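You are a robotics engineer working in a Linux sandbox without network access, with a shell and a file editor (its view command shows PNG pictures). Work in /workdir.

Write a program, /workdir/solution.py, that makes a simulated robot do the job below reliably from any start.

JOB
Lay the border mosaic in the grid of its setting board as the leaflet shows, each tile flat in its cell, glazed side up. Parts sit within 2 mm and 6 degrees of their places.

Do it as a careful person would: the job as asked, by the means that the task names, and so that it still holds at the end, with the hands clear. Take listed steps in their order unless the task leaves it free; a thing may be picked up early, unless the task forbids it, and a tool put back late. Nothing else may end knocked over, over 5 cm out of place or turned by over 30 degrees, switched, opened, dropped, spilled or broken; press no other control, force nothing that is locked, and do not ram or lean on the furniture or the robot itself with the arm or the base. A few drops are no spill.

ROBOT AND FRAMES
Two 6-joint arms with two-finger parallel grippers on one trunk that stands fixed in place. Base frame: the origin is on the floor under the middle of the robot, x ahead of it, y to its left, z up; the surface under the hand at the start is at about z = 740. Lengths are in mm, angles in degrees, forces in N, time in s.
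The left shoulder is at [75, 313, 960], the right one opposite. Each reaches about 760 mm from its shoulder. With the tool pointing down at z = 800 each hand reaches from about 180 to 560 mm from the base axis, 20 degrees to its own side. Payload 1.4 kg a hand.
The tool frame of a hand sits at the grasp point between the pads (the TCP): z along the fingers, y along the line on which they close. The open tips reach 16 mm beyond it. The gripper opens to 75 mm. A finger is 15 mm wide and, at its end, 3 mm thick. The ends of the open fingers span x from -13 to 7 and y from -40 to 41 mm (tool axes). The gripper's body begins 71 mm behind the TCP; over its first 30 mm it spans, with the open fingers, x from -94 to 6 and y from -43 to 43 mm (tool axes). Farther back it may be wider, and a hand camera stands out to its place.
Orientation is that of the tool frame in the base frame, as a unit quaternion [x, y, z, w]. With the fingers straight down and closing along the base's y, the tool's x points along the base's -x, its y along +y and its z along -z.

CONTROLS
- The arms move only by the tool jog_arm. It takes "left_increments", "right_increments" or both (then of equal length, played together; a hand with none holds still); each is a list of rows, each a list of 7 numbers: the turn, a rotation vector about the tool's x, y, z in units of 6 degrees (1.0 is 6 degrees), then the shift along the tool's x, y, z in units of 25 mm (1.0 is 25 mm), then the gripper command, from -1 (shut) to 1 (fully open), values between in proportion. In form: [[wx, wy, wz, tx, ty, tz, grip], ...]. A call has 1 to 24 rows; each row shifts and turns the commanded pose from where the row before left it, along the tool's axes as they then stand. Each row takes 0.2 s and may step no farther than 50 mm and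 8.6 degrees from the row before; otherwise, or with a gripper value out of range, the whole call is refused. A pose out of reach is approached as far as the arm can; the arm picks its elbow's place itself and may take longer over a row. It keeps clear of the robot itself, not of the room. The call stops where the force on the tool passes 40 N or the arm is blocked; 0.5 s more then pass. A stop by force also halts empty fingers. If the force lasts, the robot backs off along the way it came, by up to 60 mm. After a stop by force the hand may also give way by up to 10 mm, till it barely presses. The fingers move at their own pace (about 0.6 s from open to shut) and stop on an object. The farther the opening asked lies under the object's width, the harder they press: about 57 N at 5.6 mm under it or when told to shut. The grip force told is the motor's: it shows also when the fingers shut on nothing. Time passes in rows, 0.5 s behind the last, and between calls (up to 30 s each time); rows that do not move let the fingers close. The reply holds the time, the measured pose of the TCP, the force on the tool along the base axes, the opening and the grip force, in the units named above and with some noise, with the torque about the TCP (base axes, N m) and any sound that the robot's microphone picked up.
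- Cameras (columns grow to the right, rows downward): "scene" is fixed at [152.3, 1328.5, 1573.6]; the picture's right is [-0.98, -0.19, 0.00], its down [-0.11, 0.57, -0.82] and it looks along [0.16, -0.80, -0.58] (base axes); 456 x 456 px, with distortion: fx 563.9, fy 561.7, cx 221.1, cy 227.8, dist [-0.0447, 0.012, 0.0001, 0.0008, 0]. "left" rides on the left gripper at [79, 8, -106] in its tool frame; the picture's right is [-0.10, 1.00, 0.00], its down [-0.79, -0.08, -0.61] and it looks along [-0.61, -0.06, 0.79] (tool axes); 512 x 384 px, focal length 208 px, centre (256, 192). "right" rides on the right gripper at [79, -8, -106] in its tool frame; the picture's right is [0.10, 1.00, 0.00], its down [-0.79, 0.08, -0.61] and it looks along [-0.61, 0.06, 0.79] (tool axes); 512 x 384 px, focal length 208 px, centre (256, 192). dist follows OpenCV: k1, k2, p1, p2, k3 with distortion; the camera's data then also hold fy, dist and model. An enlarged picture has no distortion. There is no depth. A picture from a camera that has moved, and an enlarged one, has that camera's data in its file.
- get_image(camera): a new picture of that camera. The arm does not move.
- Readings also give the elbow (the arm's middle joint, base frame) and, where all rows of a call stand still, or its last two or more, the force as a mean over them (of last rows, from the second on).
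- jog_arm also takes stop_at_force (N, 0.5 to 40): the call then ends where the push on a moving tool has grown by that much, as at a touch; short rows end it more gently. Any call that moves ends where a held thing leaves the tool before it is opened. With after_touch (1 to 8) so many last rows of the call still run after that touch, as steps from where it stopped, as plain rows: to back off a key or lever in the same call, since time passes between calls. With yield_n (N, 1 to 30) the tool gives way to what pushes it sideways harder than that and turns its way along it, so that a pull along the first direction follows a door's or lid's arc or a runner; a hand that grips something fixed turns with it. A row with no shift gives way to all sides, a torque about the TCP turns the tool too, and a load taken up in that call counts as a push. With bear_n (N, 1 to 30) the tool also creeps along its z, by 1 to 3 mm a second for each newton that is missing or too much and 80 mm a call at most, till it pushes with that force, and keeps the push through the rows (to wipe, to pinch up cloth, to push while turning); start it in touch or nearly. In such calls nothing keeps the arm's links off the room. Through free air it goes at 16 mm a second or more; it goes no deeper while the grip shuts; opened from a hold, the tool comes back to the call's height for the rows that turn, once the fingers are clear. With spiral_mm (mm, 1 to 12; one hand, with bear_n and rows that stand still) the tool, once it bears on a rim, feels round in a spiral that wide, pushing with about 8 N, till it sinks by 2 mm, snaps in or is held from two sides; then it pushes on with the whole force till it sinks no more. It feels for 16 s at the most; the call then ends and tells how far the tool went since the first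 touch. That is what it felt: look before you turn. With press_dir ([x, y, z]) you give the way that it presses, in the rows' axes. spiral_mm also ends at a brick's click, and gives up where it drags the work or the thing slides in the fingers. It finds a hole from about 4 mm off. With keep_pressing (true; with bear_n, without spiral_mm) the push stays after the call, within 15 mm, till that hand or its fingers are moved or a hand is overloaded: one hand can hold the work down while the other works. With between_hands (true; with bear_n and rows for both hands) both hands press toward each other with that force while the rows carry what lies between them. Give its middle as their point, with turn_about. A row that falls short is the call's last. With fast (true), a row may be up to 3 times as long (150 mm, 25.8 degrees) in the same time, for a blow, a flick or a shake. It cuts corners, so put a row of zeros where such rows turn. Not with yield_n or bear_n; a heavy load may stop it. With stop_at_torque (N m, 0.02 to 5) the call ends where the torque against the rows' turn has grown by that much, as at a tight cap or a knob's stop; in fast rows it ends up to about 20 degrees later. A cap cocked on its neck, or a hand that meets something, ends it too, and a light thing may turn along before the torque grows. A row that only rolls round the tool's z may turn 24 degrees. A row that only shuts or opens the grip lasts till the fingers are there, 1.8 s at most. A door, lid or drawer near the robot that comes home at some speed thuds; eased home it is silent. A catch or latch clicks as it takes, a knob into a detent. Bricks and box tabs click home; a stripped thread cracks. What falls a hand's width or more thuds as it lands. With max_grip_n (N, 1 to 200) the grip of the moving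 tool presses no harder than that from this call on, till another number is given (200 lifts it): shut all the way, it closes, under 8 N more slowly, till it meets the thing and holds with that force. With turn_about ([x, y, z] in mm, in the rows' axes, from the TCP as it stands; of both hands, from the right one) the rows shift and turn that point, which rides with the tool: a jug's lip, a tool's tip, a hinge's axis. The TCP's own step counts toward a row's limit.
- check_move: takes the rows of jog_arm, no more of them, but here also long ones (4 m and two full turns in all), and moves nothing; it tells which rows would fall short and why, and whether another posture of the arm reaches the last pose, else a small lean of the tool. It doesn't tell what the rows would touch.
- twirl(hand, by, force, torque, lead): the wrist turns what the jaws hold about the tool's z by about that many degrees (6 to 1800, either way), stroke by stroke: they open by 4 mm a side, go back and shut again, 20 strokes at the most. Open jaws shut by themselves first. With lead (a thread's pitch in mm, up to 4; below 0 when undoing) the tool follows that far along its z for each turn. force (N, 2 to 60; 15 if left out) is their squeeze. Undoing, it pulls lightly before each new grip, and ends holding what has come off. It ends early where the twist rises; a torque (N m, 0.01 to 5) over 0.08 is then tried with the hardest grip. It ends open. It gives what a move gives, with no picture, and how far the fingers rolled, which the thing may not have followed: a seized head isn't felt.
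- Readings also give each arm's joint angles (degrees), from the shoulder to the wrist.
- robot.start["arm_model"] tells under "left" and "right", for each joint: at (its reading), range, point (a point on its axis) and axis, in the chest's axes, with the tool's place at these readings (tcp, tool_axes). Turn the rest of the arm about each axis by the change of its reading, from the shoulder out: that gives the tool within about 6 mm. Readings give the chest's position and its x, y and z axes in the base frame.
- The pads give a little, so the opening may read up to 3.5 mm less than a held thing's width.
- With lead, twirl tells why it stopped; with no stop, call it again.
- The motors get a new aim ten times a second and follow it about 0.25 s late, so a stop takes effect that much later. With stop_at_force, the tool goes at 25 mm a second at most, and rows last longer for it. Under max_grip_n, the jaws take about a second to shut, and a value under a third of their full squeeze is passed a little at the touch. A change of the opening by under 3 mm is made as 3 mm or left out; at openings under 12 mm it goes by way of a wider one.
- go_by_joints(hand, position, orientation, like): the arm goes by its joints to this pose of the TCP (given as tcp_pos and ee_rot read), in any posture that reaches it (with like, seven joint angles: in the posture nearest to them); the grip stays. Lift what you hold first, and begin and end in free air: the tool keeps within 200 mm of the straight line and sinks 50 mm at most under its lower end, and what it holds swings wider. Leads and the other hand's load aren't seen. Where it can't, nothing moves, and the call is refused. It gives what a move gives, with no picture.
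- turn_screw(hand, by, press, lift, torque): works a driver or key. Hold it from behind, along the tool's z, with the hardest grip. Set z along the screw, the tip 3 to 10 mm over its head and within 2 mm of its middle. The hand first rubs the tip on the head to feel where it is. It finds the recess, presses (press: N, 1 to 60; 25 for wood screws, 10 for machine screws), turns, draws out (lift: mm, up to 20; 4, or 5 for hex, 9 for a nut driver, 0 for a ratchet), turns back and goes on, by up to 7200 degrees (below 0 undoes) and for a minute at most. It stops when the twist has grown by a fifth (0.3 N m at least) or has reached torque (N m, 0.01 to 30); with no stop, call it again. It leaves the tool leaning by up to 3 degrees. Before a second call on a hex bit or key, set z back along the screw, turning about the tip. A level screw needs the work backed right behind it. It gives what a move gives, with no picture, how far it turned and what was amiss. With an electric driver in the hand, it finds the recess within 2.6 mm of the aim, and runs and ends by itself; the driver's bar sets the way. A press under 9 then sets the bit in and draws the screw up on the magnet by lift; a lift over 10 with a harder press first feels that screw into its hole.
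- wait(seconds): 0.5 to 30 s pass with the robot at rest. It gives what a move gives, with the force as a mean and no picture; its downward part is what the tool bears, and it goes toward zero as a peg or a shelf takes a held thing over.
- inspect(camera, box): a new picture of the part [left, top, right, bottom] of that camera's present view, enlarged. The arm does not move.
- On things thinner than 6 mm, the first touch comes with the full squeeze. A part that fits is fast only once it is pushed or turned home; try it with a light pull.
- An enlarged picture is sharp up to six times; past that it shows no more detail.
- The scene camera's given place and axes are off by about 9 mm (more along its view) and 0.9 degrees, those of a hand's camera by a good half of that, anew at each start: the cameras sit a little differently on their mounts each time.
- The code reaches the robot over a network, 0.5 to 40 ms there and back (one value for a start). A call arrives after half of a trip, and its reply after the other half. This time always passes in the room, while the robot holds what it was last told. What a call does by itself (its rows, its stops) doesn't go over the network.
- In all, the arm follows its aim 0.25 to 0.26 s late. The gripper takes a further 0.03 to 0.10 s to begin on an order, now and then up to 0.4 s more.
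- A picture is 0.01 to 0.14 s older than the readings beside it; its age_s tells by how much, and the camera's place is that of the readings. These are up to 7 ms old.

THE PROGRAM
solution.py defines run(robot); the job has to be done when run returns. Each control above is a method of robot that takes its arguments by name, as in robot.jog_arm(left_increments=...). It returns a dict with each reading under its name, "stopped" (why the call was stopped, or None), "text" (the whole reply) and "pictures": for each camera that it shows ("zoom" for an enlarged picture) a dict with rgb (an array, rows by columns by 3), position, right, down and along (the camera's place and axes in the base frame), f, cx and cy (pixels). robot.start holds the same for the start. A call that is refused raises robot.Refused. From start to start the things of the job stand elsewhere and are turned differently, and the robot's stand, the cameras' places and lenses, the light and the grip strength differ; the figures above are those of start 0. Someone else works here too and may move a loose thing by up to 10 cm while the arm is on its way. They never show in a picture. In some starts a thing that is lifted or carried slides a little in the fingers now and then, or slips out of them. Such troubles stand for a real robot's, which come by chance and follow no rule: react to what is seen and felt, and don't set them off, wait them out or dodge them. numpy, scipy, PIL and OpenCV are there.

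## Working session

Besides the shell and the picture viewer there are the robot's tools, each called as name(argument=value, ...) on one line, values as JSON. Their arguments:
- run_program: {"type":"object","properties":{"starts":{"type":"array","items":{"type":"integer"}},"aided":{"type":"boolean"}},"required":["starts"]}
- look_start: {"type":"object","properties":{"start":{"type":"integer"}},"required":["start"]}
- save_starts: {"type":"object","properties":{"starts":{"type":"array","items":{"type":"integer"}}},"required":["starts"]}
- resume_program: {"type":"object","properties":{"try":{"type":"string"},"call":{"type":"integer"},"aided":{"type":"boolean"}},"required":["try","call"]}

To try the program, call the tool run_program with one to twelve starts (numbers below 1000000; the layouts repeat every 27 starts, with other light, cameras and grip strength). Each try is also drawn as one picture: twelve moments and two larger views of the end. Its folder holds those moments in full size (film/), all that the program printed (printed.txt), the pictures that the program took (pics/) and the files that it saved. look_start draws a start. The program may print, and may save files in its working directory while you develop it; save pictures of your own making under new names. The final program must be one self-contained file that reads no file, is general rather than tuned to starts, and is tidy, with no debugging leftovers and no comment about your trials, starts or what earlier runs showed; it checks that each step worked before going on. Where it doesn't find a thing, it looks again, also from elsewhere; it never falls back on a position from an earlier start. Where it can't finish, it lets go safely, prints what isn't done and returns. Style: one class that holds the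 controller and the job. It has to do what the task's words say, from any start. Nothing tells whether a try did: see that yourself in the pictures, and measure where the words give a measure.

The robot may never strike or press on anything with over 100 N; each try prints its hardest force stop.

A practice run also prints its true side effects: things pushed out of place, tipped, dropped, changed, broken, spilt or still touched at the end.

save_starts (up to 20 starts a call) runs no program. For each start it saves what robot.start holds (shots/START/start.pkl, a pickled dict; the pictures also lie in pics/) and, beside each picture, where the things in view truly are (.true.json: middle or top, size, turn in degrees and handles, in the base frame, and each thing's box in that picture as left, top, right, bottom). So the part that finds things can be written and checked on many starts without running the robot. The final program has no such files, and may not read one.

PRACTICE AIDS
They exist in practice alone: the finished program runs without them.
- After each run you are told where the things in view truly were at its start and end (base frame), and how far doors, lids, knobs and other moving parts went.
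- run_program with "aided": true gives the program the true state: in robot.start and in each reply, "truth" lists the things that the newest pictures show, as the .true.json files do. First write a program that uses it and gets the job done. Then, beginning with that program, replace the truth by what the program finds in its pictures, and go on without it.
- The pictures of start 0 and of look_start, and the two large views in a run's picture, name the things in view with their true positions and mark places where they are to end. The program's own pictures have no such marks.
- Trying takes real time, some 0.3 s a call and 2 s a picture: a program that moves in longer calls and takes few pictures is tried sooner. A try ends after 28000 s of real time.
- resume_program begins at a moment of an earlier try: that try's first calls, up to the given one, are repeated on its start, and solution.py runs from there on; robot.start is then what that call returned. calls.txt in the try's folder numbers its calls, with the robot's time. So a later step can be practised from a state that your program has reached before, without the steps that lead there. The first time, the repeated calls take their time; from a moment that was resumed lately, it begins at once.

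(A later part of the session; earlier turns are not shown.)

```bash
cd /workdir && sed -n '481,$p' src/d_ctrl.py
```

```text
        self.approach(arm, tile, above @ grasp.pose)
        self.locate(arm, tile)
        goal = tile.pose @ grasp.pose
        self.move(arm, above @ goal, goal, stride=8)
        self.settle(arm, goal, 0.8)
        if norm(tip_of(goal) - tip_of(true_tool(arm))) > 2.5:
            raise Trouble(f"the fingers didn't get down beside the {tile.kind.name}")
        self.set_opening(arm, 0, max_grip_n=GRIP_FORCE)
        log("   gripped", arm.width, "of", float(grasp.width), to_vector(inv(goal) @ true_tool(arm)))  # debug
        if not -4 < arm.width - grasp.width < 1.5:
            self.let_go(arm, grasp.opening)
            raise Trouble(f"the {tile.kind.name} wasn't gripped by its sides")
        self.failed_picks.pop()
        self.tiles = [other for other in self.tiles if other is not tile]
        miss = apply(inv(true_tool(arm)), goal[:3, 3]) * [1, 0, 1]
        arm.load = Record(kind=tile.kind, grasp=grasp, origin=tile.pose, pose=shift(*miss) @ inv(grasp.pose))

    def let_go(self, arm, opening):
        arm.load = None
        self.set_opening(arm, opening)
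        self.move(arm, shift(z=20) @ true_tool(arm), stride=10)

    def put_down(self, arm, place):
        """Sets the held tile on the table."""
        load = arm.load
        goal = shift(z=1) @ place @ load.grasp.pose
        self.travel(arm, shift(z=10) @ goal)
        self.move(arm, goal, stride=4)
        self.let_go(arm, min(load.grasp.width + 10, FULL_OPENING))
        self.tiles.append(Record(kind=load.kind, pose=place, range=np.inf))

    def rub(self, arm, stroke, stride):
        """Sets the shut fingertips down on what lies just under them and draws it along."""
        options = dict(bear_n=RUB_FORCE, press_dir=(-true_tool(arm)[2, :3]).tolist(), keep_pressing=True)
        for _ in range(4):
            before = arm.read[2, 3]
            self.jog(arm, [np.eye(4)] * 8, **options)
            log("   touch", tip_of(true_tool(arm)), SPY.last[arm.side + "_contact_force"])  # debug
            if abs(before - arm.read[2, 3]) < 0.5:
                break
        goal = tip_of(true_tool(arm)) + stroke
        for _ in range(5):
            left = (goal - tip_of(true_tool(arm))) * [1, 1, 0]
            if left @ unit(stroke) < 0.5 * stride:
                break
            steps = steps_through(arm, [shift(*left + 2 * unit(left)) @ true_tool(arm)], stride, 8)
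            self.jog(arm, [np.eye(4)] * 2 + steps, **options)
            log("   rub to", tip_of(true_tool(arm)), SPY.last[arm.side + "_contact_force"])  # debug
        self.move(arm, shift(z=20) @ true_tool(arm), stride=10)
        log("   lifted", tip_of(true_tool(arm)))  # debug

    def drag(self, tile):
        """Draws a tile that can't be gripped over the table."""
        self.failed_picks.append(tile.pose[:3, 3])
        arm, tool, stroke = self.plan_drag(tile)
        log("DRAG", arm.side, 180 - slope(tool), stroke)  # debug
        touch = inv(tile.pose) @ tool
        arm.opening = 0
        self.approach(arm, tile, shift(z=25) @ touch)
        self.move(arm, shift(z=6) @ tile.pose @ touch, stride=10)
        self.rub(arm, stroke, 6)
        tile.pose, tile.range = shift(*stroke) @ tile.pose, np.inf

    # -------------------------------------------------------------------------------- laying

    def neighbours(self, cell):
        return [(other.kind, other.tile) for other in self.cells if other.tile is not None and other is not cell]

    def register(self, cell, tile):
        """Where the board is as the hand's camera sees it round a cell; tile is its tile's pose in the room."""
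        arm = self.layer
        view = self.snap(arm, apply(level(true_tool(arm), self.board[2, 3]) @ shift(25), at_height(rectangle(130, 130), 0)))
        seen = inv(view.eye) @ self.board
        visible = sample(view.blocked, project(view, apply(seen, RIB_POINTS))) == 0
        for (kind, place), side in product(self.neighbours(cell) + [(cell.kind, inv(self.board) @ tile)], (-0.7, 0.7)):
            flank = RIB_POINTS + side * np.cross(RIB_DIRECTIONS, [0, 0, 1]) + [0, 0, 1]
            visible &= ~hidden_by(kind, place, inv(seen)[:3, 3], flank)
        ribs = fit_ribs(view, seen, [2, 2, 1.5, 0.35, 0.35, 0.5], (4, 3, 2, 1, 1), visible, cell.pose[:3, 3])
        note("register", view=view, kind=cell.kind, tile=tile, board=self.board, ribs=ribs and ribs.pose, cell=cell.pose, visible=visible, laid=[(k.name, t) for k, t in self.neighbours(cell)])  # debug
        if not ribs or ribs.matched < 15:
            raise Trouble("the ribs of the grid weren't seen")
        log("   ribs", ribs.matched, float(ribs.share), to_vector(inv(seen @ cell.pose) @ ribs.pose @ cell.pose), np.sqrt(np.diag(ribs.covariance))[[0, 1, 2, 5]])  # debug
        return view.eye @ ribs.pose

    def measure_load(self, arm):
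        """Finds how the tile sits in the fingers; the pads leave it free to slide and to pitch."""
        load = arm.load
        view = self.close_up(arm, load.kind, true_tool(arm) @ load.pose, 5)
        view.eye = true_mount(arm)
        for slide in (1, 3):
            spread = likely_errors(load.pose, np.eye(4), [slide, 0.4, slide, 1.0, 2 * slide, 0.8])
            fit = fit_tile([view], load.kind, load.pose, spread)
            note("load", view=view, kind=load.kind, prior=load.pose, spread=spread, fit=fit.pose, score=fit.score)  # debug
            log("   load", to_vector(fit.pose @ inv(load.pose) @ shift(*load.pose[:3, 3]))[:3] - load.pose[:3, 3], to_vector(fit.pose @ inv(load.pose))[3:], fit.score)  # debug
            if fit.score > 0.4:
                load.pose = fit.pose
                return
        raise Trouble(f"the {load.kind.name} sits askew in the fingers")

    def misalignment(self, way, board, height=None):
        """How far the held tile is beside its cell, and how far under the height from which it is let go."""
        arm, kind = self.layer, way.cell.kind
        tile = inv(board @ way.target) @ true_tool(arm) @ arm.load.pose
        centred = self.board @ way.target @ shift(z=tile[2, 3]) @ inv(level(tile, tile[2, 3])) @ tile
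        fingers = self.clearance(apply(centred @ inv(arm.load.pose), way.grasp.loosened), 1.2, way.cell)
        lowest = apply(tile, kind.rings[0])[:, 2].min()
        rise = max(RIB_HEIGHT + 1.3 - lowest, 1.3 - fingers) if height is None else height - lowest
        return Record(tile=tile, aside=overhang(kind, tile), rise=rise)

    def line_up(self, way, board, tolerance, tries, height=None):
        """Nudges the held tile until it is level over its cell, and as low as ribs and neighbours allow."""
        arm = self.layer
        for attempt in range(tries):
            off = self.misalignment(way, board, height)
            if off.aside < tolerance and -1.5 < off.rise < 0.6 and slope(off.tile) * way.cell.kind.radius < 60:
                break
            tool = true_tool(arm)
            goal = board @ way.target @ shift(z=off.tile[2, 3] + off.rise) @ inv(arm.load.pose)
            self.move(arm, tool @ from_vector((1.0 if abs(off.rise) > 2 else 0.75) * to_vector(inv(tool) @ goal)), stride=5)
        log("      line up", attempt, to_vector(off.tile), float(off.aside), float(off.rise))  # debug

    def lay(self, tile, way):
        """Takes a tile to its cell and lets it go just over the ribs."""
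        arm, cell = self.layer, way.cell
        self.pick(arm, tile, way.grasp)
        self.travel(arm, self.board @ way.target @ shift(z=20) @ inv(arm.load.pose))
        self.measure_load(arm)
        board = self.register(cell, true_tool(arm) @ arm.load.pose)
        self.line_up(way, board, 0.9, 3, 16)
        for attempt in range(12):
            self.line_up(way, board, 0.3, 8)
            board = self.register(cell, true_tool(arm) @ arm.load.pose)
            if self.ready(way, board, attempt) or attempt % 3 == 2:
                self.measure_load(arm)
                if self.ready(way, board, attempt):
                    break
        else:
            raise Trouble(f"the {cell.kind.name} couldn't be lined up with its cell")
        log("   RELEASE", attempt, to_vector(self.misalignment(way, board).tile))  # debug
        self.let_go(arm, way.grasp.width + 6)
        cell.tile = way.target

    def ready(self, way, board, attempt):
        off = self.misalignment(way, board)
        return off.aside < 0.45 + 0.04 * attempt and -2 < off.rise < 1

    def view_cell(self, cell):
        """Enlarged pictures of a cell from two sides, with the camera's poses in the board's frame."""
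        arm, views = self.layer, []
        point = apply(self.board @ cell.pose, [0, 0, 28])
        yaw = heading(-true_tool(arm)[:, 0])
        for turns in ((0, 45, -45, 90, -90, 180), (90, -90, 70, -70, 110, -110, 50, -50)):
            options = (hand_pose(point, yaw + angle, lean) for lean, angle in product((0, 15, -15, 30), turns))
            goal = next((goal for goal in options if self.can_look_from(arm, goal)), None)
            if goal is not None:
                arm.opening, yaw = FULL_OPENING, heading(-goal[:, 0])
                self.travel(arm, goal)
                cell.board = self.register(cell, self.board @ cell.tile)
                views.append(self.close_up(arm, cell.kind, cell.board @ cell.tile, 9))
                views[-1].eye = inv(cell.board) @ views[-1].eye
        return views

    def examine(self, cell):
        """Measures how the tile at a cell lies, and whether it is down in its cell."""
        def best_of(priors):
            return max((fit_tile(views, cell.kind, prior, np.diag(spread), self.neighbours(cell), RIB_HEIGHT)
                        for prior, spread in priors), key=lambda fit: fit.score)

        views, target = self.view_cell(cell), nearest_target(cell)
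        wide = [2.5, 2.5, 2, 4, 4, 4]
        fit = best_of([(target, [0.4, 0.4, 0.6, 0.6, 0.6, 0.8]), (target @ shift(z=1.5), [1.2, 1.2, 1.5, 3, 3, 2]),
                       (cell.tile, wide)])
        if fit.score < 0.42:
            fit = best_of([(fit.pose, wide)] + [(cell.tile @ shift(x, y, z), wide) for x, y, z
                                                in product((-10, -5, 0, 5, 10), (-10, -5, 0, 5, 10), (3, 9))])
        note("examine", views=views, kind=cell.kind, prior=cell.tile, fit=fit.pose, cell=cell.pose, laid=[(k.name, t) for k, t in self.neighbours(cell)])  # debug
        log("LAID", cell.kind.name, to_vector(inv(target) @ fit.pose), apply(fit.pose, cell.kind.rings[0])[:, 2], fit.score)  # debug
        cell.tile = fit.pose
        cell.seated = apply(fit.pose, cell.kind.rings[0])[:, 2].max() < 1.6 and overhang(cell.kind, inv(target) @ fit.pose) < 1.6

    def seat(self, cell):
        """Rubs a tile that has come to rest on a rib towards its cell."""
        arm, corners = self.layer, cell.kind.rings[0]
        errors = (apply(nearest_target(cell), corners) - apply(cell.tile, corners)) * [1, 1, 0]
        weights = norm(errors, axis=1) ** 4
        spot, stroke = 0.6 * weights @ corners / weights.sum(), weights @ errors / weights.sum()
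        point = apply(cell.board @ cell.tile, spot + [0, 0, cell.kind.height])
        arm.opening = 0
        self.travel(arm, hand_pose(point + [0, 0, 4], heading(-true_tool(arm)[:, 0])))
        log("   SEAT", spot, stroke)  # debug
        self.rub(arm, cell.board[:3, :3] @ (stroke + unit(stroke)), 1.0)

    # -------------------------------------------------------------------------------- the whole

    def loose(self, kind):
        return [tile for tile in self.tiles if tile.kind is kind]

    def fetch(self, kind):
        """Lays a tile of this kind, or else brings one to where it can be laid from."""
        def failures(tile):
            return sum(norm(tile.pose[:3, 3] - place) < 20 for place in self.failed_picks)

        def effort(tile):
            way = self.best_way(tile.pose, tile, ways)
            distance = norm(tile.pose[:3, 3] - self.nearest_hand(tile.pose[:3, 3]).base)
            return (way.grasp.cost if way else 30) + distance / 200 + 10 * failures(tile)

        ways = self.ways_to_lay(kind)
        if not self.loose(kind):
            self.survey(lambda: self.loose(kind))
        if not self.loose(kind):
            raise Trouble(f"no {kind.name} was found")
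        tile = min(self.loose(kind), key=effort)
        way, point = self.best_way(tile.pose, tile, ways), tile.pose[:3, 3]
        arm = self.layer if way else self.nearest_hand(point)
        self.look_at(arm, point, heading(-(tile.pose @ way.grasp.pose)[:, 0] if way else point - arm.base))
        tile = min(self.loose(kind), key=lambda tile: norm(tile.pose[:3, 3] - point), default=None)
        if tile is None or norm(tile.pose[:3, 3] - point) > 130:
            return
        if failures(tile) > 1:
            return self.drag(tile)
        way = self.best_way(tile.pose, tile, ways)
        log("TILE", kind.name, to_vector(tile.pose)[[0, 1, 5]], "moved", tile.pose[:2, 3] - point[:2], way and (way.grasp.height, way.grasp.lean, round(way.grasp.width)))  # debug
        if way:
            return self.lay(tile, way)
        plan = self.plan_ferry(tile, ways)
        if not plan:
            return self.drag(tile)
        arm, grasp, place = plan
        log("FERRY", arm.side, grasp.lean, to_vector(place)[[0, 1, 5]])  # debug
        self.pick(arm, tile, grasp)
        self.put_down(arm, place)

    def advance(self, kind):
        """Does the next thing that brings the cells of this kind nearer to being done."""
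        self.checked = {}
        cell = next((cell for cell in self.cells if cell.tile is not None and not cell.seated), None)
        if cell is None:
            return self.fetch(kind)
        self.turn_to(self.layer)
        self.examine(cell)
        if not cell.seated:
            self.seat(cell)

    def make_safe(self):
        """Puts a held tile back where it was, and lifts the hands."""
        for arm in self.arms:
            if arm.load:
                self.put_down(arm, arm.load.origin)
            if tip_of(true_tool(arm))[2] < self.carry_z - 5:
                self.move(arm, shift(z=self.carry_z - tip_of(true_tool(arm))[2]) @ true_tool(arm), stride=15)

    def prepare(self):
        self.find_board()
        away = heading(self.board[:, 1] * np.sign(self.board[:2, 1] @ (self.board[:2, 3] - self.layer.base[:2])))
        self.map = shift(*self.board[:2, 3], self.table_z) @ turn("z", away) @ shift(*[-MAP_SIZE * MAP_STEP / 2] * 2)
        self.learn_arm(self.layer, 8)
        if not self.hands:
            raise Trouble(f"the {self.layer.side} hand's camera couldn't be calibrated")
        self.learn_arm(next(arm for arm in self.arms if arm is not self.layer), 4)
        log("calibrated", self.arms[0].errors, self.arms[1].errors, to_vector(self.board))  # debug
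        self.survey(lambda: all(len(self.loose(kind)) >= len(places) for kind, places in STEPS))
        log("survey", [len(self.loose(kind)) for kind in KINDS])  # debug
        note("map", bare=self.bare.copy(), relief=self.relief.copy(), map=self.map, board=self.board, tiles=[(t.kind.name, t.pose) for t in self.tiles], errors=[a.errors for a in self.arms])  # debug

    def lay_all(self):
        """Works through the leaflet's steps in their order."""
        for kind in KINDS:
            cells = [cell for cell in self.cells if cell.kind is kind]
            for _ in range(12 + 7 * len(cells)):
                if all(cell.seated for cell in cells):
                    break
                try:
                    self.advance(kind)
                except Slip as slip:
                    log("SLIP", slip, slip.point)  # debug
                    self.make_safe()
                    self.look_at(self.nearest_hand(slip.point), np.r_[slip.point[:2], self.table_z], 0)
                except Trouble as trouble:
                    log("TROUBLE", trouble)  # debug
                    self.make_safe()
            if not all(cell.seated for cell in cells):
                raise Trouble(f"not every {kind.name} could be laid")

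    def run(self):
        try:
            self.prepare()
            self.lay_all()
            print("The mosaic is laid: every tile was seen to be down in its cell.")
        except Trouble as trouble:
            missing = [cell.kind.name for cell in self.cells if not cell.seated]
            print(f"Not done, as {trouble}. Still to be laid: {', '.join(missing)}.")
            self.make_safe()
        for arm in self.arms:
            self.park(arm)
```

```bash
cd /workdir && cat dev/dbg.py && cat dev/lib.py && cat dev/full.py && cat dev/ed.py && cat build.sh && cat dev/t23.py && cat dev/e17.py && ls runs
```

```text
import pickle, time, builtins
np.set_printoptions(precision=2,suppress=True,linewidth=200)
NOTES=[];TRUTH={}
class Spy:
    def __init__(s,r): s.r=r;s.start=r.start;s.Refused=r.Refused;s.n=0;s.t=0;s.last=None;s.truth=r.start.get('truth')
    def __getattr__(s,name):
        def f(**k):
            s.n+=1;r=getattr(s.r,name)(**k);s.t=r.get('time_s',s.t);s.last=r
            if r.get('truth'): s.truth=r['truth']
            if r.get('stopped') or 'short by' in r.get('text','') or 'sound' in r.get('text','').lower(): log('  !',name,r.get('stopped'),r['text'][-250:].replace('\n',' | '))
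            NOTES.append(dict(tag='call',n=s.n,name=name,args=k,reply={a:b for a,b in r.items() if a!='pictures'}))
            return r
        return f
SPY=None;LINES=[]
def log(*a):
    LINES.append(f'{SPY.n:4d} {SPY.t:6.1f} '+' '.join(f'{x:.2f}' if isinstance(x,float) else str(x) for x in a))
def _pack(b):
    if isinstance(b,Record) and hasattr(b,'rgb'): return dict(n=b.n,side=b.arm.side,f=b.f,centre=b.centre,read=b.read,width=b.width,errors=b.arm.errors.copy(),eye=b.eye)
    if isinstance(b,Record) and hasattr(b,'rings'): return b.name
    if isinstance(b,list): return [_pack(x) for x in b]
    return b
def note(tag,**k): NOTES.append(dict(tag=tag,n=SPY.n,**{a:_pack(b) for a,b in k.items()}))
_snap=MosaicSetter.snap
def snap(self,*a,**k):
    v=_snap(self,*a,**k);v.n=SPY.n;return v
MosaicSetter.snap=snap
def run(robot):
    global SPY
    SPY=Spy(robot);t=time.time();c=time.process_time()
    try: main(SPY)
    except Exception:
        import traceback;log(traceback.format_exc());print(traceback.format_exc()[-600:])
    finally:
        st={a:b for a,b in robot.start.items() if a!='pictures'};st['pictures']={a:{k:v for k,v in b.items() if k!='rgb'} for a,b in robot.start['pictures'].items()}
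        pickle.dump(dict(start=st,notes=NOTES),open('notes.pkl','wb'));open('log.txt','w').write('\n'.join(LINES)+'\n')
        print('calls',SPY.n,'sim',SPY.t,'real',round(time.time()-t),'cpu',round(time.process_time()-c))
import glob,pickle,json,time,sys
for f in sorted(glob.glob('/workdir/src/[a-c]_*.py')): exec(compile(open(f).read(),f,'exec'))
np.set_printoptions(precision=2,suppress=True,linewidth=200)
def mkview(c): return Record(rgb=c['rgb'].astype(np.float32),f=c['f'],centre=np.array([c['cx'],c['cy']]),read=camera_pose(c))
from PIL import Image
class Run:
    def __init__(s,name):
        s.dir=glob.glob(f'/workdir/runs/{name}')[0];d=pickle.load(open(s.dir+'/notes.pkl','rb'));s.start=d['start'];s.notes=d['notes']
        fs=sorted([f for f in glob.glob(s.dir+'/pics/*.png') if not f.split('/')[-1].startswith('000')],key=lambda f:int(f.split('/')[-1].split('_')[0]))
        s.file=dict(zip([x['n'] for x in s.notes if x['tag']=='call' and x['name'] in('get_image','inspect')],fs))
        s.arms={k:make_arm(s.start,k) for k in('left','right')}
    def get(s,*tags): return [x for x in s.notes if x['tag'] in tags]
    def view(s,x):
        d=x['view'] if 'view' in x else x
        v=Record(**d,rgb=np.array(Image.open(s.file[d['n']]).convert('RGB')).astype(np.float32),arm=s.arms[d['side']]);v.arm.errors=v.errors;v.blocked=gripper_mask(v,.5 if v.f>210 else 2);return v
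def bright(rgb,k=1):
    im=(255*(np.clip(rgb,0,255)/255)**.7).astype(np.uint8)
    return im if k==1 else cv2.resize(im,None,fx=k,fy=k,interpolation=cv2.INTER_CUBIC if k>1 else cv2.INTER_AREA)
def grid(ims,cols,out='/workdir/pics/z.png'):
    h=max(i.shape[0] for i in ims);w=max(i.shape[1] for i in ims);W=np.zeros((h*((len(ims)+cols-1)//cols),w*cols,3),np.uint8)
    for k,i in enumerate(ims): W[k//cols*h:k//cols*h+i.shape[0],k%cols*w:k%cols*w+i.shape[1]]=i
    Image.fromarray(W).save(out)
def label(im,t,y=14): cv2.putText(im,str(t),(3,y),0,.5,(255,255,0),1,cv2.LINE_AA);return im
def draw_tile(im,v,kind,seen,k=1,col=(255,0,0)):
    P,D,H=tile_edges(kind,v,seen)
    for p,d,h in zip(P,D,H):
        a,b=(project(v,apply(seen,[p-d*h*.5,p+d*h*.5]))*k-.5)*16
        cv2.line(im,tuple(int(x) for x in a),tuple(int(x) for x in b),col,1,cv2.LINE_AA,4)
    return im
PAL=dict(table=(0,110,0),board=(120,100,100),rib=(255,100,0),white=(255,255,255),yellow=(255,255,0),blue=(0,80,255),grey=(0,255,255),black=(0,0,0))
def paint(m):
    im=np.full(m['table'].shape+(3,),(255,0,255),np.uint8)
    for k in m: im[m[k]]=PAL.get(k,(150,75,0))
    return im
K={s.name:s for k in KINDS for s in k.shapes}
def main(robot):
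    m=MosaicSetter(robot)
    try: m.run()
    finally:
        txt='\n'.join(LINES)
        print({k:txt.count(k) for k in ('TILE','FERRY','DRAG','RELEASE','SEAT','TROUBLE','SLIP')})
    if m.board is not None:
        m.look_at(m.layer,m.board[:3,3]+[0,0,20],heading(m.board[:,1]*np.sign(m.board[:2,1]@(m.board[:2,3]-m.layer.base[:2]))))
        m.park(m.layer)
import re
class F:
    def __init__(s,p): s.p=p;s.s=open(p).read()
    def __enter__(s): return s
    def __exit__(s,t,*a):
        if t is None: open(s.p,'w').write(s.s)
    def swap(s,name,new):
        m=re.search(r'^    def %s\(.*?(?=^    def |^    @property|^    # ---|\Z)'%name,s.s,re.S|re.M);assert m,name
        s.s=s.s[:m.start()]+(new.strip('\n')+'\n\n' if new.strip() else '')+s.s[m.end():]
    def func(s,name,new):
        m=re.search(r'^def %s\(.*?(?=^def |^[A-Z#]|\Z)'%name,s.s,re.S|re.M);assert m,name
        s.s=s.s[:m.start()]+(new.strip('\n')+'\n\n\n' if new.strip() else '')+s.s[m.end():]
    def rep(s,a,b):
        assert s.s.count(a)==1,(a,s.s.count(a));s.s=s.s.replace(a,b)
#!/bin/bash
cd /workdir; cat src/[a-y]_*.py dev/dbg.py "$@" > solution.py; python3 -m pyflakes solution.py 2>/dev/null; python3 -c "import solution"
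exec(open('dev/lib.py').read())
R=Run(sys.argv[1]);cells=make_cells()
def settle(kind,t,shrink):
    c=min((c.pose@turn('z',a) for c in cells if c.kind is kind for a in kind.turns),key=lambda p:norm(to_vector(inv(p)@t)))
    d=to_vector(inv(c)@t);return c@shift(*np.clip(d[:2],-.5,.5)*shrink,-.8)
seen_n=set();ims=[];ST=[]
for x in R.get('register'):
    if len(x['laid'])<6 or x['ribs'] is None: continue
    key=(len(x['laid']),x['n']//50)
    if key in seen_n and str(x['n']) not in sys.argv: continue
    seen_n.add(key)
    v=R.view(x);board=x['board'];seen=inv(v.eye)@board;piv=x['cell'][:3,3];PV=shift(*piv)
    laid=[(K[k],settle(K[k],t,.8)) for k,t in x['laid']]
    E=[]
    for k,t in laid:
        if k.colour!='black':
            r=apply(t,k.rings[3]);E+=list(zip(r,np.roll(r,-1,0)))
    P,D,_=short_pieces(E);ok=sample(v.blocked,project(v,apply(seen,P)))==0
    for k,t in [(K[x['kind']],inv(board)@x['tile'])]+[l for l in laid if l[0] is PENCIL]:
        for s in (-1,1): ok&=~hidden_by(k,t,inv(seen)[:3,3],P+s*np.cross(D,[0,0,1]))
    P,D=P[ok],D[ok];sp=[2,2,1.5,.35,.35,.5];re=(4,3,2,1,1)
    a=fit_board(v,seen,sp,re,x['visible'],piv);b=fit_board(v,seen,sp,re,x['visible']&False,piv,(P,D));c=fit_board(v,seen,sp,re,x['visible'],piv,(P,D))
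    g=lambda f:to_vector(inv(seen@PV)@f.pose@PV)[[0,1,2,5]] if f else np.zeros(4)
    print(x['n'],x['kind'][:6],len(laid),'ribs',a.matched,g(a),'| tiles',b and b.matched,b and round(b.share,2),g(b)-g(a),'| both',c.matched,g(c)-g(a))
    if b and a.matched>70 and b.matched>25: ST.append(g(b)-g(a))
    if str(x['n']) in sys.argv:
        k=2;im=bright(v.rgb,k)
        for p in project(v,apply(c.pose,np.r_[RIB_POINTS[x['visible']],P][c.used]))*k: cv2.circle(im,(int(p[0]),int(p[1])),1,(255,0,0),-1)
        ims.append(label(im,x['n']))
print(np.mean(ST,0),np.std(ST,0))
if ims: grid(ims,2)
def main(robot):
    m=MosaicSetter(robot);m.find_board()
    away = heading(m.board[:, 1] * np.sign(m.board[:2, 1] @ (m.board[:2, 3] - m.layer.base[:2])))
    m.map = shift(*m.board[:2, 3], m.table_z) @ turn("z", away) @ shift(*[-MAP_SIZE * MAP_STEP / 2] * 2)
    m.learn_arm(m.layer,7);arm=m.layer;m.survey(lambda:False)
    def topple(tile,sign,half,height,stroke,x=0):
        opts=[hand_pose([x,sign*half,height],a) for a in (0,180)]
        touch=max(opts,key=lambda t:joint_room(arm,tile.pose@t))
        arm.opening=0
        m.approach(arm,tile,shift(z=15)@touch)
        try: m.locate(arm,tile)
        except Trouble as e: log(e)
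        m.move(arm,shift(z=4)@tile.pose@touch,stride=10);m.settle(arm,shift(z=4)@tile.pose@touch)
        log('TOPPLE',tile.kind.name,sign,apply(inv(tile.pose),tip_of(true_tool(arm))),tile.pose[:3,3])
        m.rub(arm,tile.pose[:3,1]*sign*stroke,2)
        note('after',view=m.close_up(arm,tile.kind,tile.pose,30))
    for kind,half in((PENCIL,3),(NARROW,8),(WIDE,12)):
        ts=[t for t in m.loose(kind) if 250<norm(t.pose[:2,3]-arm.base[:2])<470 and max(joint_room(arm,t.pose@hand_pose([0,0,10],a)) for a in(0,180))>8 and t.pose[0,3]>250]
        if not ts: continue
        t=max(ts,key=lambda t:m.room(apply(t.pose,t.kind.rim),t).min())
        sign=max((1,-1),key=lambda s:m.room(apply(t.pose@shift(y=25*s),t.kind.rim),t).min())
        try:
            topple(t,sign,half,kind.height,14)
            if kind is PENCIL:
                t.pose=t.pose@shift(y=sign*13)
                topple(t,-sign,7,12,14)
        except Trouble as e: log('TROUBLE',e)
        m.make_safe()
002_start1
003_start0
004_start0
005_start0
006_start0
006_start1
006_start4
007_start4
008_start4
009_start0
009_start12
009_start2
009_start7
010_start0
010_start5
011_start0
011_start9
012_start0
012_start4
013_start4
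014_start0
015_start10
015_start4
016_start1
016_start10
016_start12
016_start2
016_start3
016_start5
017_start10
017_start11
017_start13
017_start6
017_start7
017_start8
018_start10
019_start10
019_start4
020_start0
020_start10
```

View /workdir/pics/z.png

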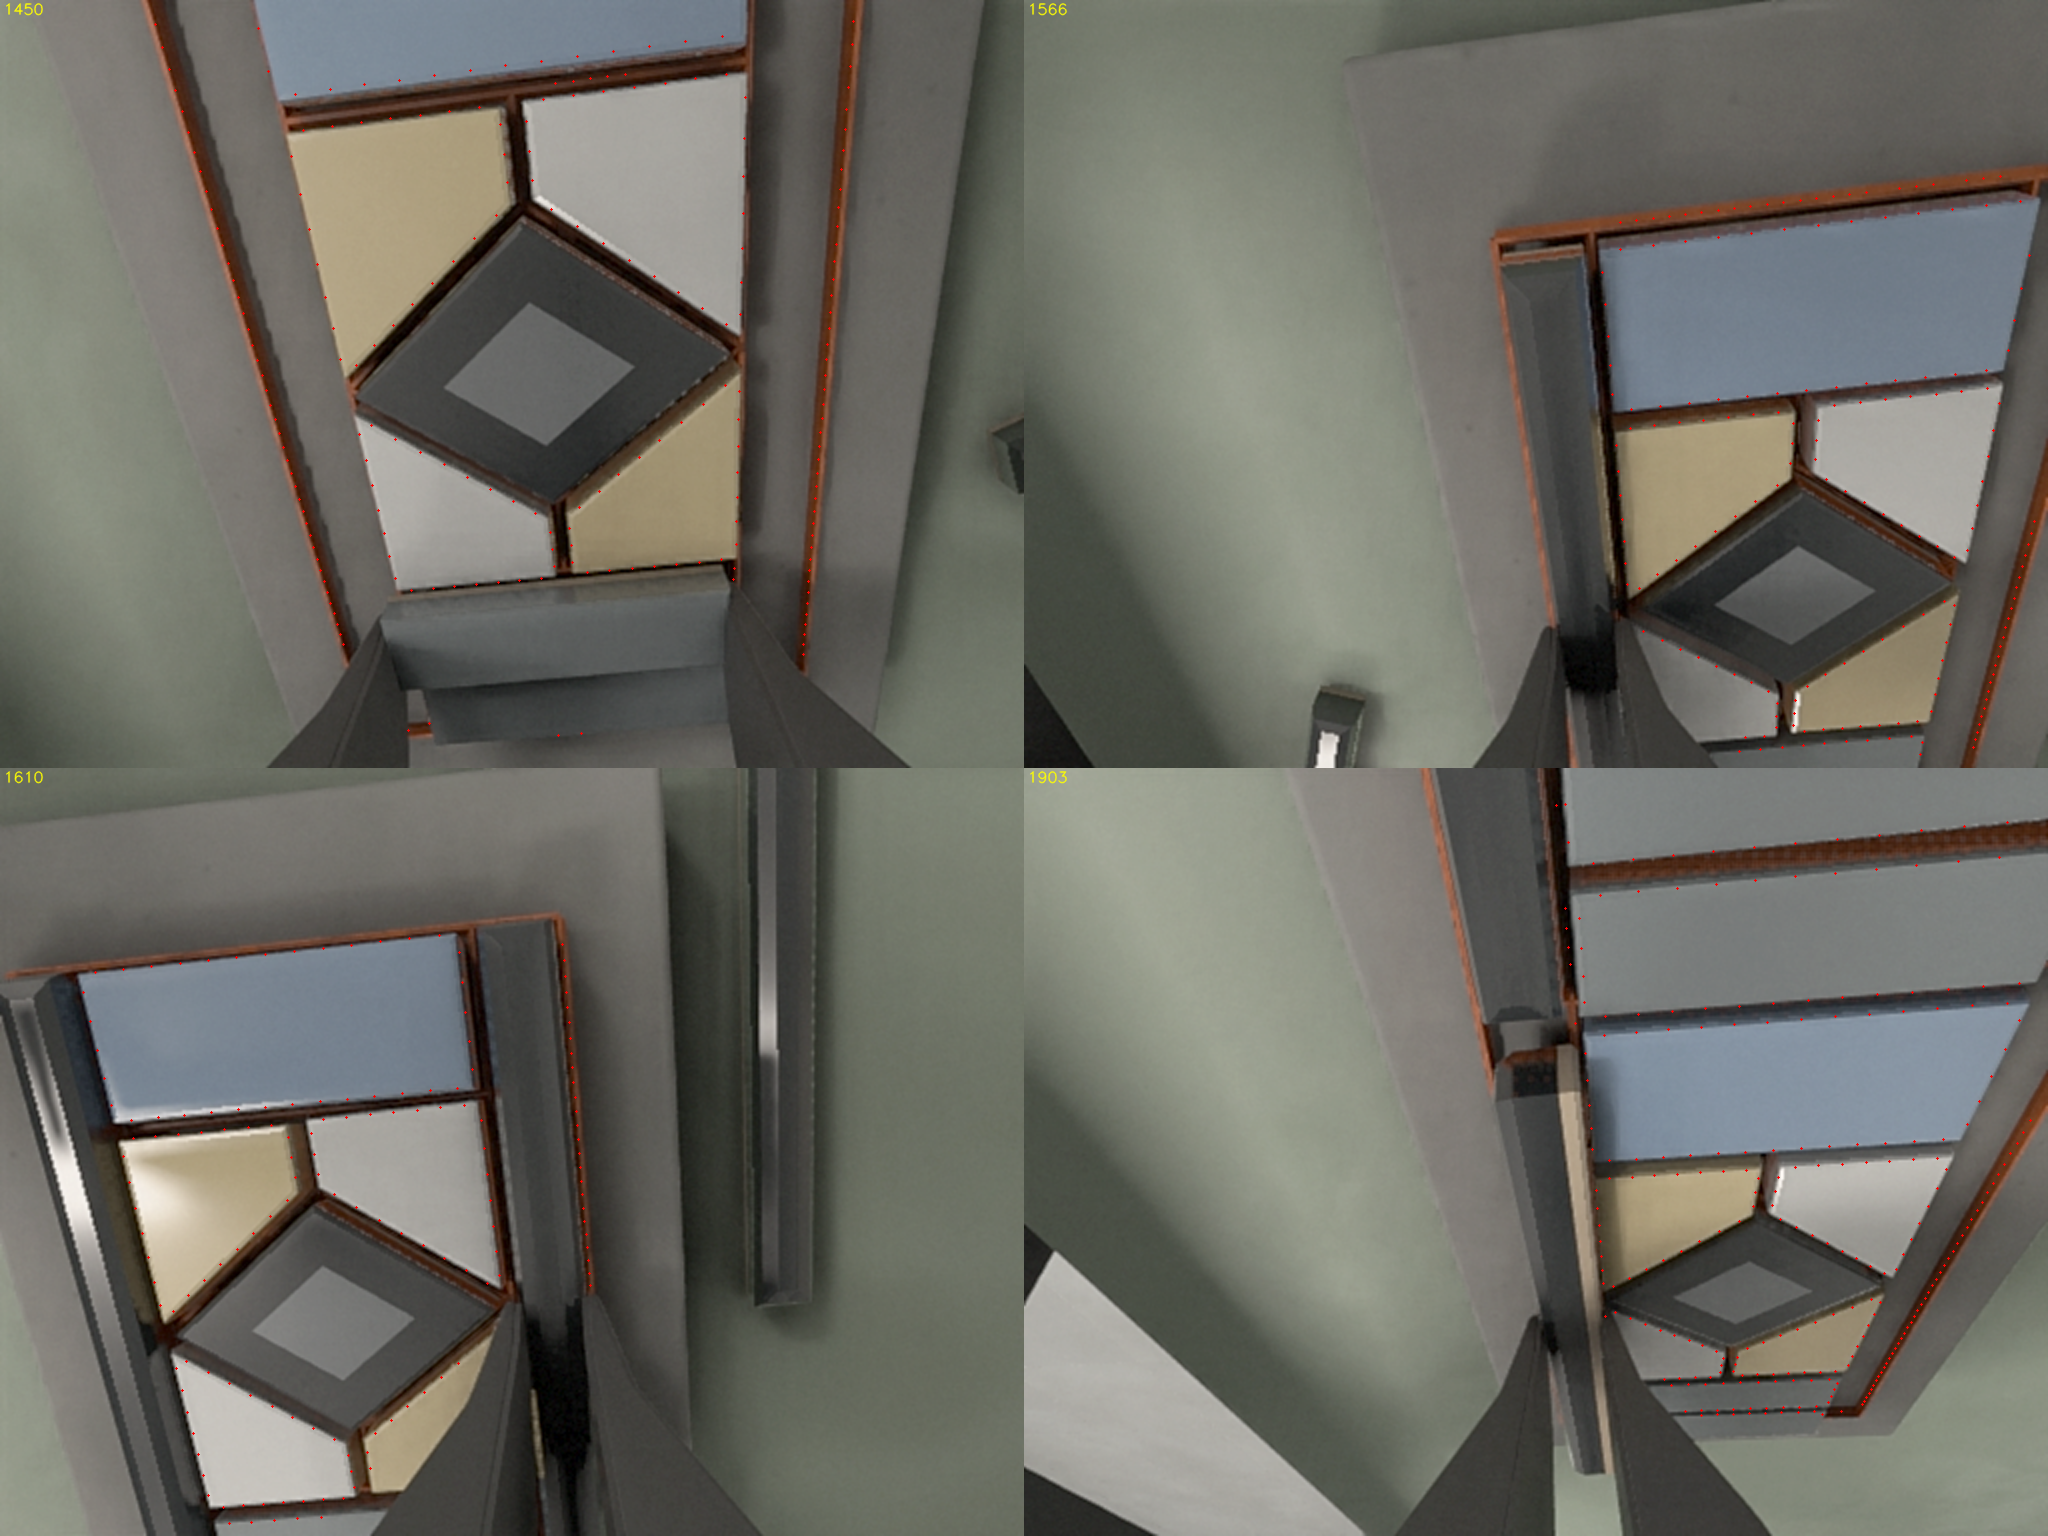

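```bash
cd /workdir && grep -h "gripped" runs/01[3-9]*/log.txt | awk '{printf "%s/%.1f ", $6, $4-$6}'; echo; grep -h "LAID" runs/019_start4/log.txt | cut -c1-170 | head -50; cat runs/020_start10/log.txt | cut -c1-200; grep -h " load " runs/019_start4/log.txt | cut -c1-120 | awk 'NR%3==0'
```

```text
36.02/-0.9 36.02/-0.9 36.02/-0.9 30.50/-0.8 30.50/-0.8 30.50/-0.8 30.50/-0.8 30.50/-0.8 30.50/-0.8 30.50/-0.8 30.50/-0.8 36.02/-0.7 36.02/-0.9 36.02/-0.9 36.02/-0.9 30.50/-0.8 30.50/-1.1 30.50/-0.8 30.50/-0.8 30.50/-0.8 30.50/-1.1 30.50/-0.8 30.50/-0.8 30.50/-1.1 30.50/-0.8 30.50/-0.8 64.00/-0.8 64.00/-0.8 64.00/-0.8 16.00/-0.9 16.00/-0.9 64.00/-0.8 64.00/-0.8 16.00/-0.9 16.00/-0.9 64.00/-0.8 12.00/-0.9 12.00/-0.9 12.00/-0.9 12.00/1.0 12.00/1.0 12.00/1.0 
 156  154.2 LAID lozenge [-0.27  0.41 -0.69 -0.32  0.57  0.06] [-0.91 -0.86 -0.47 -0.51] 0.58
 213  219.8 LAID lozenge [-0.57 -0.44 -0.31 -0.33  0.91 -0.34] [-0.66 -0.49  0.04 -0.13] 0.51
 324  301.8 LAID white corner [-3.15  1.14  1.91  5.44  7.61 -0.9 ] [ 3.5   3.55 -0.91  1.94] 0.62
 341  323.4 LAID white corner [ 0.21 -0.32 -0.81 -0.04  0.31  0.55] [-0.83 -0.69 -0.87 -0.89] 0.63
 383  358.7 LAID white corner [ 0.01 -0.21 -0.85 -0.02  0.05  0.15] [-0.86 -0.83 -0.86 -0.87] 0.61
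 505  444.0 LAID white corner [ 0.05  0.31 -0.96 -0.11 -0.1   1.08] [-0.99 -0.98 -0.92 -0.97] 0.61
 620  522.4 LAID white corner [-0.33 -0.38 -0.79 -0.05  0.83 -0.39] [-0.81 -0.47 -0.95 -0.98] 0.58
 670  566.1 LAID yellow corner [-0.02  0.63  0.52 -1.08  0.59  0.03] [0.85 0.73 0.16 0.5 ] 0.57
 724  625.7 LAID yellow corner [-0.29 -0.2  -1.11  0.14  0.06 -0.35] [-1.15 -1.17 -1.09 -1.06] 0.58
 857  734.2 LAID yellow corner [-0.51  0.2  -0.61  0.02  0.51 -0.54] [-0.62 -0.73 -0.72 -0.42] 0.61
 951  820.0 LAID yellow corner [-0.42  0.4  -0.61 -0.05  0.3  -0.2 ] [-0.6  -0.66 -0.68 -0.51] 0.61
1075  913.4 LAID wide bar [-1.98 -0.36  1.03 -0.06  8.67  0.07] [ 2.87 -0.74 -0.81  2.81] 0.43
1091  933.7 LAID wide bar [ 0.51 -0.31 -0.89 -0.3   0.06  0.05] [-0.71 -0.73 -1.06 -1.04] 0.55
1165 1005.8 LAID wide bar [-0.46  0.01 -0.38  0.02 -2.1  -0.26] [-0.83  0.05  0.07 -0.8 ] 0.55
1221 1054.3 LAID narrow bar [-0.34  0.01 -0.49 -0.11 -3.77 -0.11] [-0.96  0.09 -0.02 -1.08] 0.48
1288 1123.1 LAID narrow bar [ 0.57 -0.35 -0.13  0.2  -3.3   0.04] [-0.7   0.22  0.44 -0.48] 0.49
1376 1206.5 LAID narrow bar [-1.17  0.73  1.53  0.97 -2.49 -0.09] [0.64 1.34 2.43 1.73] 0.54
1391 1224.3 LAID narrow bar [ 1.42  0.49 -1.81  0.06 -4.64 -0.3 ] [-2.5  -1.2  -1.12 -2.42] 0.52
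1539 1349.2 LAID narrow bar [ 0.19 -0.15 -0.8  -0.   -0.44  0.39] [-0.85 -0.73 -0.74 -0.86] 0.52
1577 1381.1 LAID pencil [-0.11  0.07 -0.64  0.25  0.06  0.1 ] [-0.59 -0.73 -0.68 -0.54] 0.57
1714 1483.2 LAID pencil [-3.42  2.29  2.89 24.47  0.24  0.43] [0.58 0.23 5.2  5.55] 0.60
1736 1521.6 LAID pencil [ 1.52  2.49  1.97 23.11  0.59  0.32] [ 0.23 -1.    3.71  4.94] 0.72
1754 1546.0 LAID pencil [ 0.02 -0.19 -0.72  0.29  0.06 -0.06] [-0.67 -0.82 -0.76 -0.61] 0.60
2050 1775.4 LAID pencil [-2.51  2.83 -0.42  8.22 -0.19 -0.08] [-1.49 -1.06  0.66  0.22] 0.50
2066 1796.8 LAID pencil [-2.06  0.82  1.56  4.48  0.01  0.07] [1.1  1.08 2.02 2.04] 0.51
2083 1819.1 LAID pencil [-3.55  1.12 -1.55  8.87 -0.19 -0.09] [-2.7  -2.25 -0.4  -0.85] 0.45
2099 1840.5 LAID pencil [-3.02  2.6  -0.32  7.66 -0.23 -0.06] [-1.39 -0.85  0.75  0.21] 0.47
2115 1861.8 LAID pencil [0.35 0.79 1.52 4.63 0.09 0.08] [1.14 0.92 1.89 2.11] 0.51
2130 1880.2 LAID pencil [-1.36  2.8  -0.74  7.31 -0.3  -0.09] [-1.86 -1.15  0.38 -0.33] 0.47
2146 1901.1 LAID pencil [-1.85  0.86  1.37  4.51 -0.02  0.02] [0.87 0.93 1.87 1.81] 0.47
2159 1916.7 LAID pencil [-3.36  2.68 -0.5   7.57 -0.24 -0.08] [-1.56 -1.01  0.57  0.02] 0.50
2176 1939.5 LAID pencil [-4.8   1.08  1.19  5.2  -0.07  0.01] [0.57 0.73 1.82 1.65] 0.46
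2193 1962.5 LAID pencil [-5.23  2.78 -0.74  7.43 -0.13 -0.02] [-1.67 -1.37  0.18 -0.12] 0.46
2209 1984.8 LAID pencil [-4.82  1.13  1.16  5.31 -0.03  0.  ] [0.57 0.63 1.74 1.68] 0.47
2225 2007.1 LAID pencil [-5.77 -0.51  0.11  6.34 -0.48 -0.2 ] [-1.11  0.02  1.34  0.21] 0.44
2241 2030.1 LAID pencil [-5.88  3.05 -0.82  8.23 -0.32 -0.07] [-2.06 -1.3   0.42 -0.34] 0.48
2256 2050.9 LAID pencil [-0.46  1.63  0.93  6.69 -0.14 -0.02] [0.06 0.4  1.8  1.46] 0.45
2272 2071.0 LAID pencil [-0.69 -1.58 -0.65  0.52 -0.14 -0.06] [-0.87 -0.53 -0.42 -0.76] 0.47
  82   87.1    match [-1.5  7.5] 0.61 0.48
  85   89.5    match [-1.5  3. ] 0.58 0.53
  86   89.5    locate [-2.96 -0.09 -4.23 -0.07  0.13  1.28] 0.50
  89   92.3 TOPPLE pencil -1 [-0.03 -2.9  18.27] [375.45 527.43 734.18]
  90   94.4    touch [377.29 530.38 745.59] [0.0, -0.9, 6.3]
  91   96.6    touch [377.35 530.32 745.46] [-1.6, -0.9, 7.1]
  92   99.1    rub to [389.83 541.14 741.3 ] [-2.4, -2.1, 1.3]
  93  100.3    lifted [390.72 541.72 759.34]
  99  104.6    match [-4.5  0. ] 0.58 0.47
 100  104.6    locate [-4.1  -0.11 -3.07  0.02 -0.12 -3.25] 0.35
 103  107.3 TOPPLE pencil 1 [-0.1   6.8  15.87] [383.87 532.64 731.11]
 104  109.5    touch [378.01 528.8  743.28] [-1.0, -1.0, 8.1]
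 105  111.6    touch [377.98 529.19 743.66] [-2.2, -1.6, 5.6]
 106  114.2    rub to [365.33 519.91 738.09] [1.7, 1.1, -0.7]
 107  115.3    lifted [363.59 519.53 757.14]
 113  120.7    match [ 1.5 12. ] 0.96 0.96
 117  124.2    match [0.  1.5] 0.91 0.93
 118  124.2    locate [-2.03 -1.96 -2.31  0.07  0.72 -1.54] 0.31
 123  128.3 TOPPLE narrow bar 1 [ 0.48  8.1  14.68] [473.4  308.96 736.1 ]
 124  130.4    touch [465.21 306.37 740.96] [0.1, 0.1, 4.1]
 125  132.6    touch [465.19 306.72 740.73] [-0.1, 0.7, 6.6]
 126  135.1    rub to [463.16 304.05 740.7 ] [4.3, 0.0, 7.5]
 127  137.5    rub to [455.35 302.67 740.59] [4.3, 0.4, 8.1]
 128  139.1    rub to [449.06 301.31 740.68] [3.4, -0.1, 6.9]
 129  140.2    lifted [434.64 298.15 754.94]
 135  146.6    match [-9.  -1.5] 0.97 0.98
 139  150.0    match [0. 0.] 0.91 0.91
 140  150.0    locate [ 5.01 -0.35 -7.38 -0.13  0.03  0.57] 0.54
 145  154.2 TOPPLE wide bar -1 [  0.51 -12.27  15.34] [335.77 304.67 731.03]
 146  156.4    touch [341.35 294.41 744.13] [-1.7, -0.7, 9.0]
 147  158.5    touch [341.42 294.11 744.32] [-1.9, -0.6, 6.6]
 148  161.3    rub to [342.92 284.89 744.48] [-2.8, 1.5, 5.0]
 149  163.0    rub to [347.   280.29 744.68] [-3.4, 1.1, 3.7]
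 150  164.2    lifted [354.7  277.96 761.34]
 190  203.2    load [-0.87 -0.09 -1.31] [0.18 2.08 0.01] 0.51
 309  290.4    load [-0.75 -0.05 -0.44] [ 0.56 -3.27 -0.7 ] 0.49
 373  350.4    load [-0.02  0.07 -0.11] [-0.2  -0.32 -0.12] 0.59
 459  412.2    load [-0.1  -0.05  0.21] [-0.1  -0.12  0.07] 0.63
 571  489.2    load [-0.75  0.21  0.23] [ 0.04 -0.76 -0.06] 0.66
 637  542.4    load [1.64 0.68 0.84] [ 0.14  2.13 -0.87] 0.45
 714  617.2    load [-0.27 -0.03  0.28] [ 0.   -0.41  0.08] 0.55
 791  689.7    load [-0.22 -0.15  0.36] [ 0.48 -0.18  0.34] 0.56
 847  725.7    load [-0.37  0.06  0.4 ] [-0.25 -0.61  0.02] 0.59
 966  839.9    load [-1.7   0.48  1.16] [-0.7  -2.37  0.04] 0.58
1058  900.9    load [-0.04  0.05  0.05] [-0.12 -0.08 -0.07] 0.62
1155  997.4    load [ 0.04  0.01 -0.04] [0.11 0.06 0.07] 0.68
1251 1097.1    load [-0.07  0.42  0.29] [-0.02 -4.11 -0.06] 0.60
1355 1190.9    load [ 0.23 -0.12 -0.8 ] [-0.45 -0.31  0.45] 0.49
1451 1289.1    load [0.   0.09 0.01] [0.04 0.17 0.02] 0.59
1529 1340.3    load [-0.31  0.11  0.39] [-0.12 -0.33 -0.15] 0.61
1596 1404.6    load [ 0.61 -0.21  0.36] [0.63 0.39 0.29] 0.57
1655 1442.7    load [-0.2  -0.33  0.7 ] [ 1.04 -1.56  0.25] 0.52
1704 1474.2    load [-0.01  0.03 -0.23] [-0.11  0.23  0.02] 0.55
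1840 1615.4    load [ 0.22  0.01 -0.51] [ 0.06  0.08 -0.01] 0.44
1864 1630.5    load [-2.04 -0.04  0.16] [0.27 1.92 0.04] 0.40
1914 1673.8    load [-3.19  0.14  2.59] [-1.24 -4.2   0.4 ] 0.38
1988 1733.6    load [-0.01 -0.05  0.45] [-0.    0.84  0.14] 0.44
2029 1759.8    load [ 0.74  0.05 -0.8 ] [-0.1  -1.15 -0.05] 0.45
```

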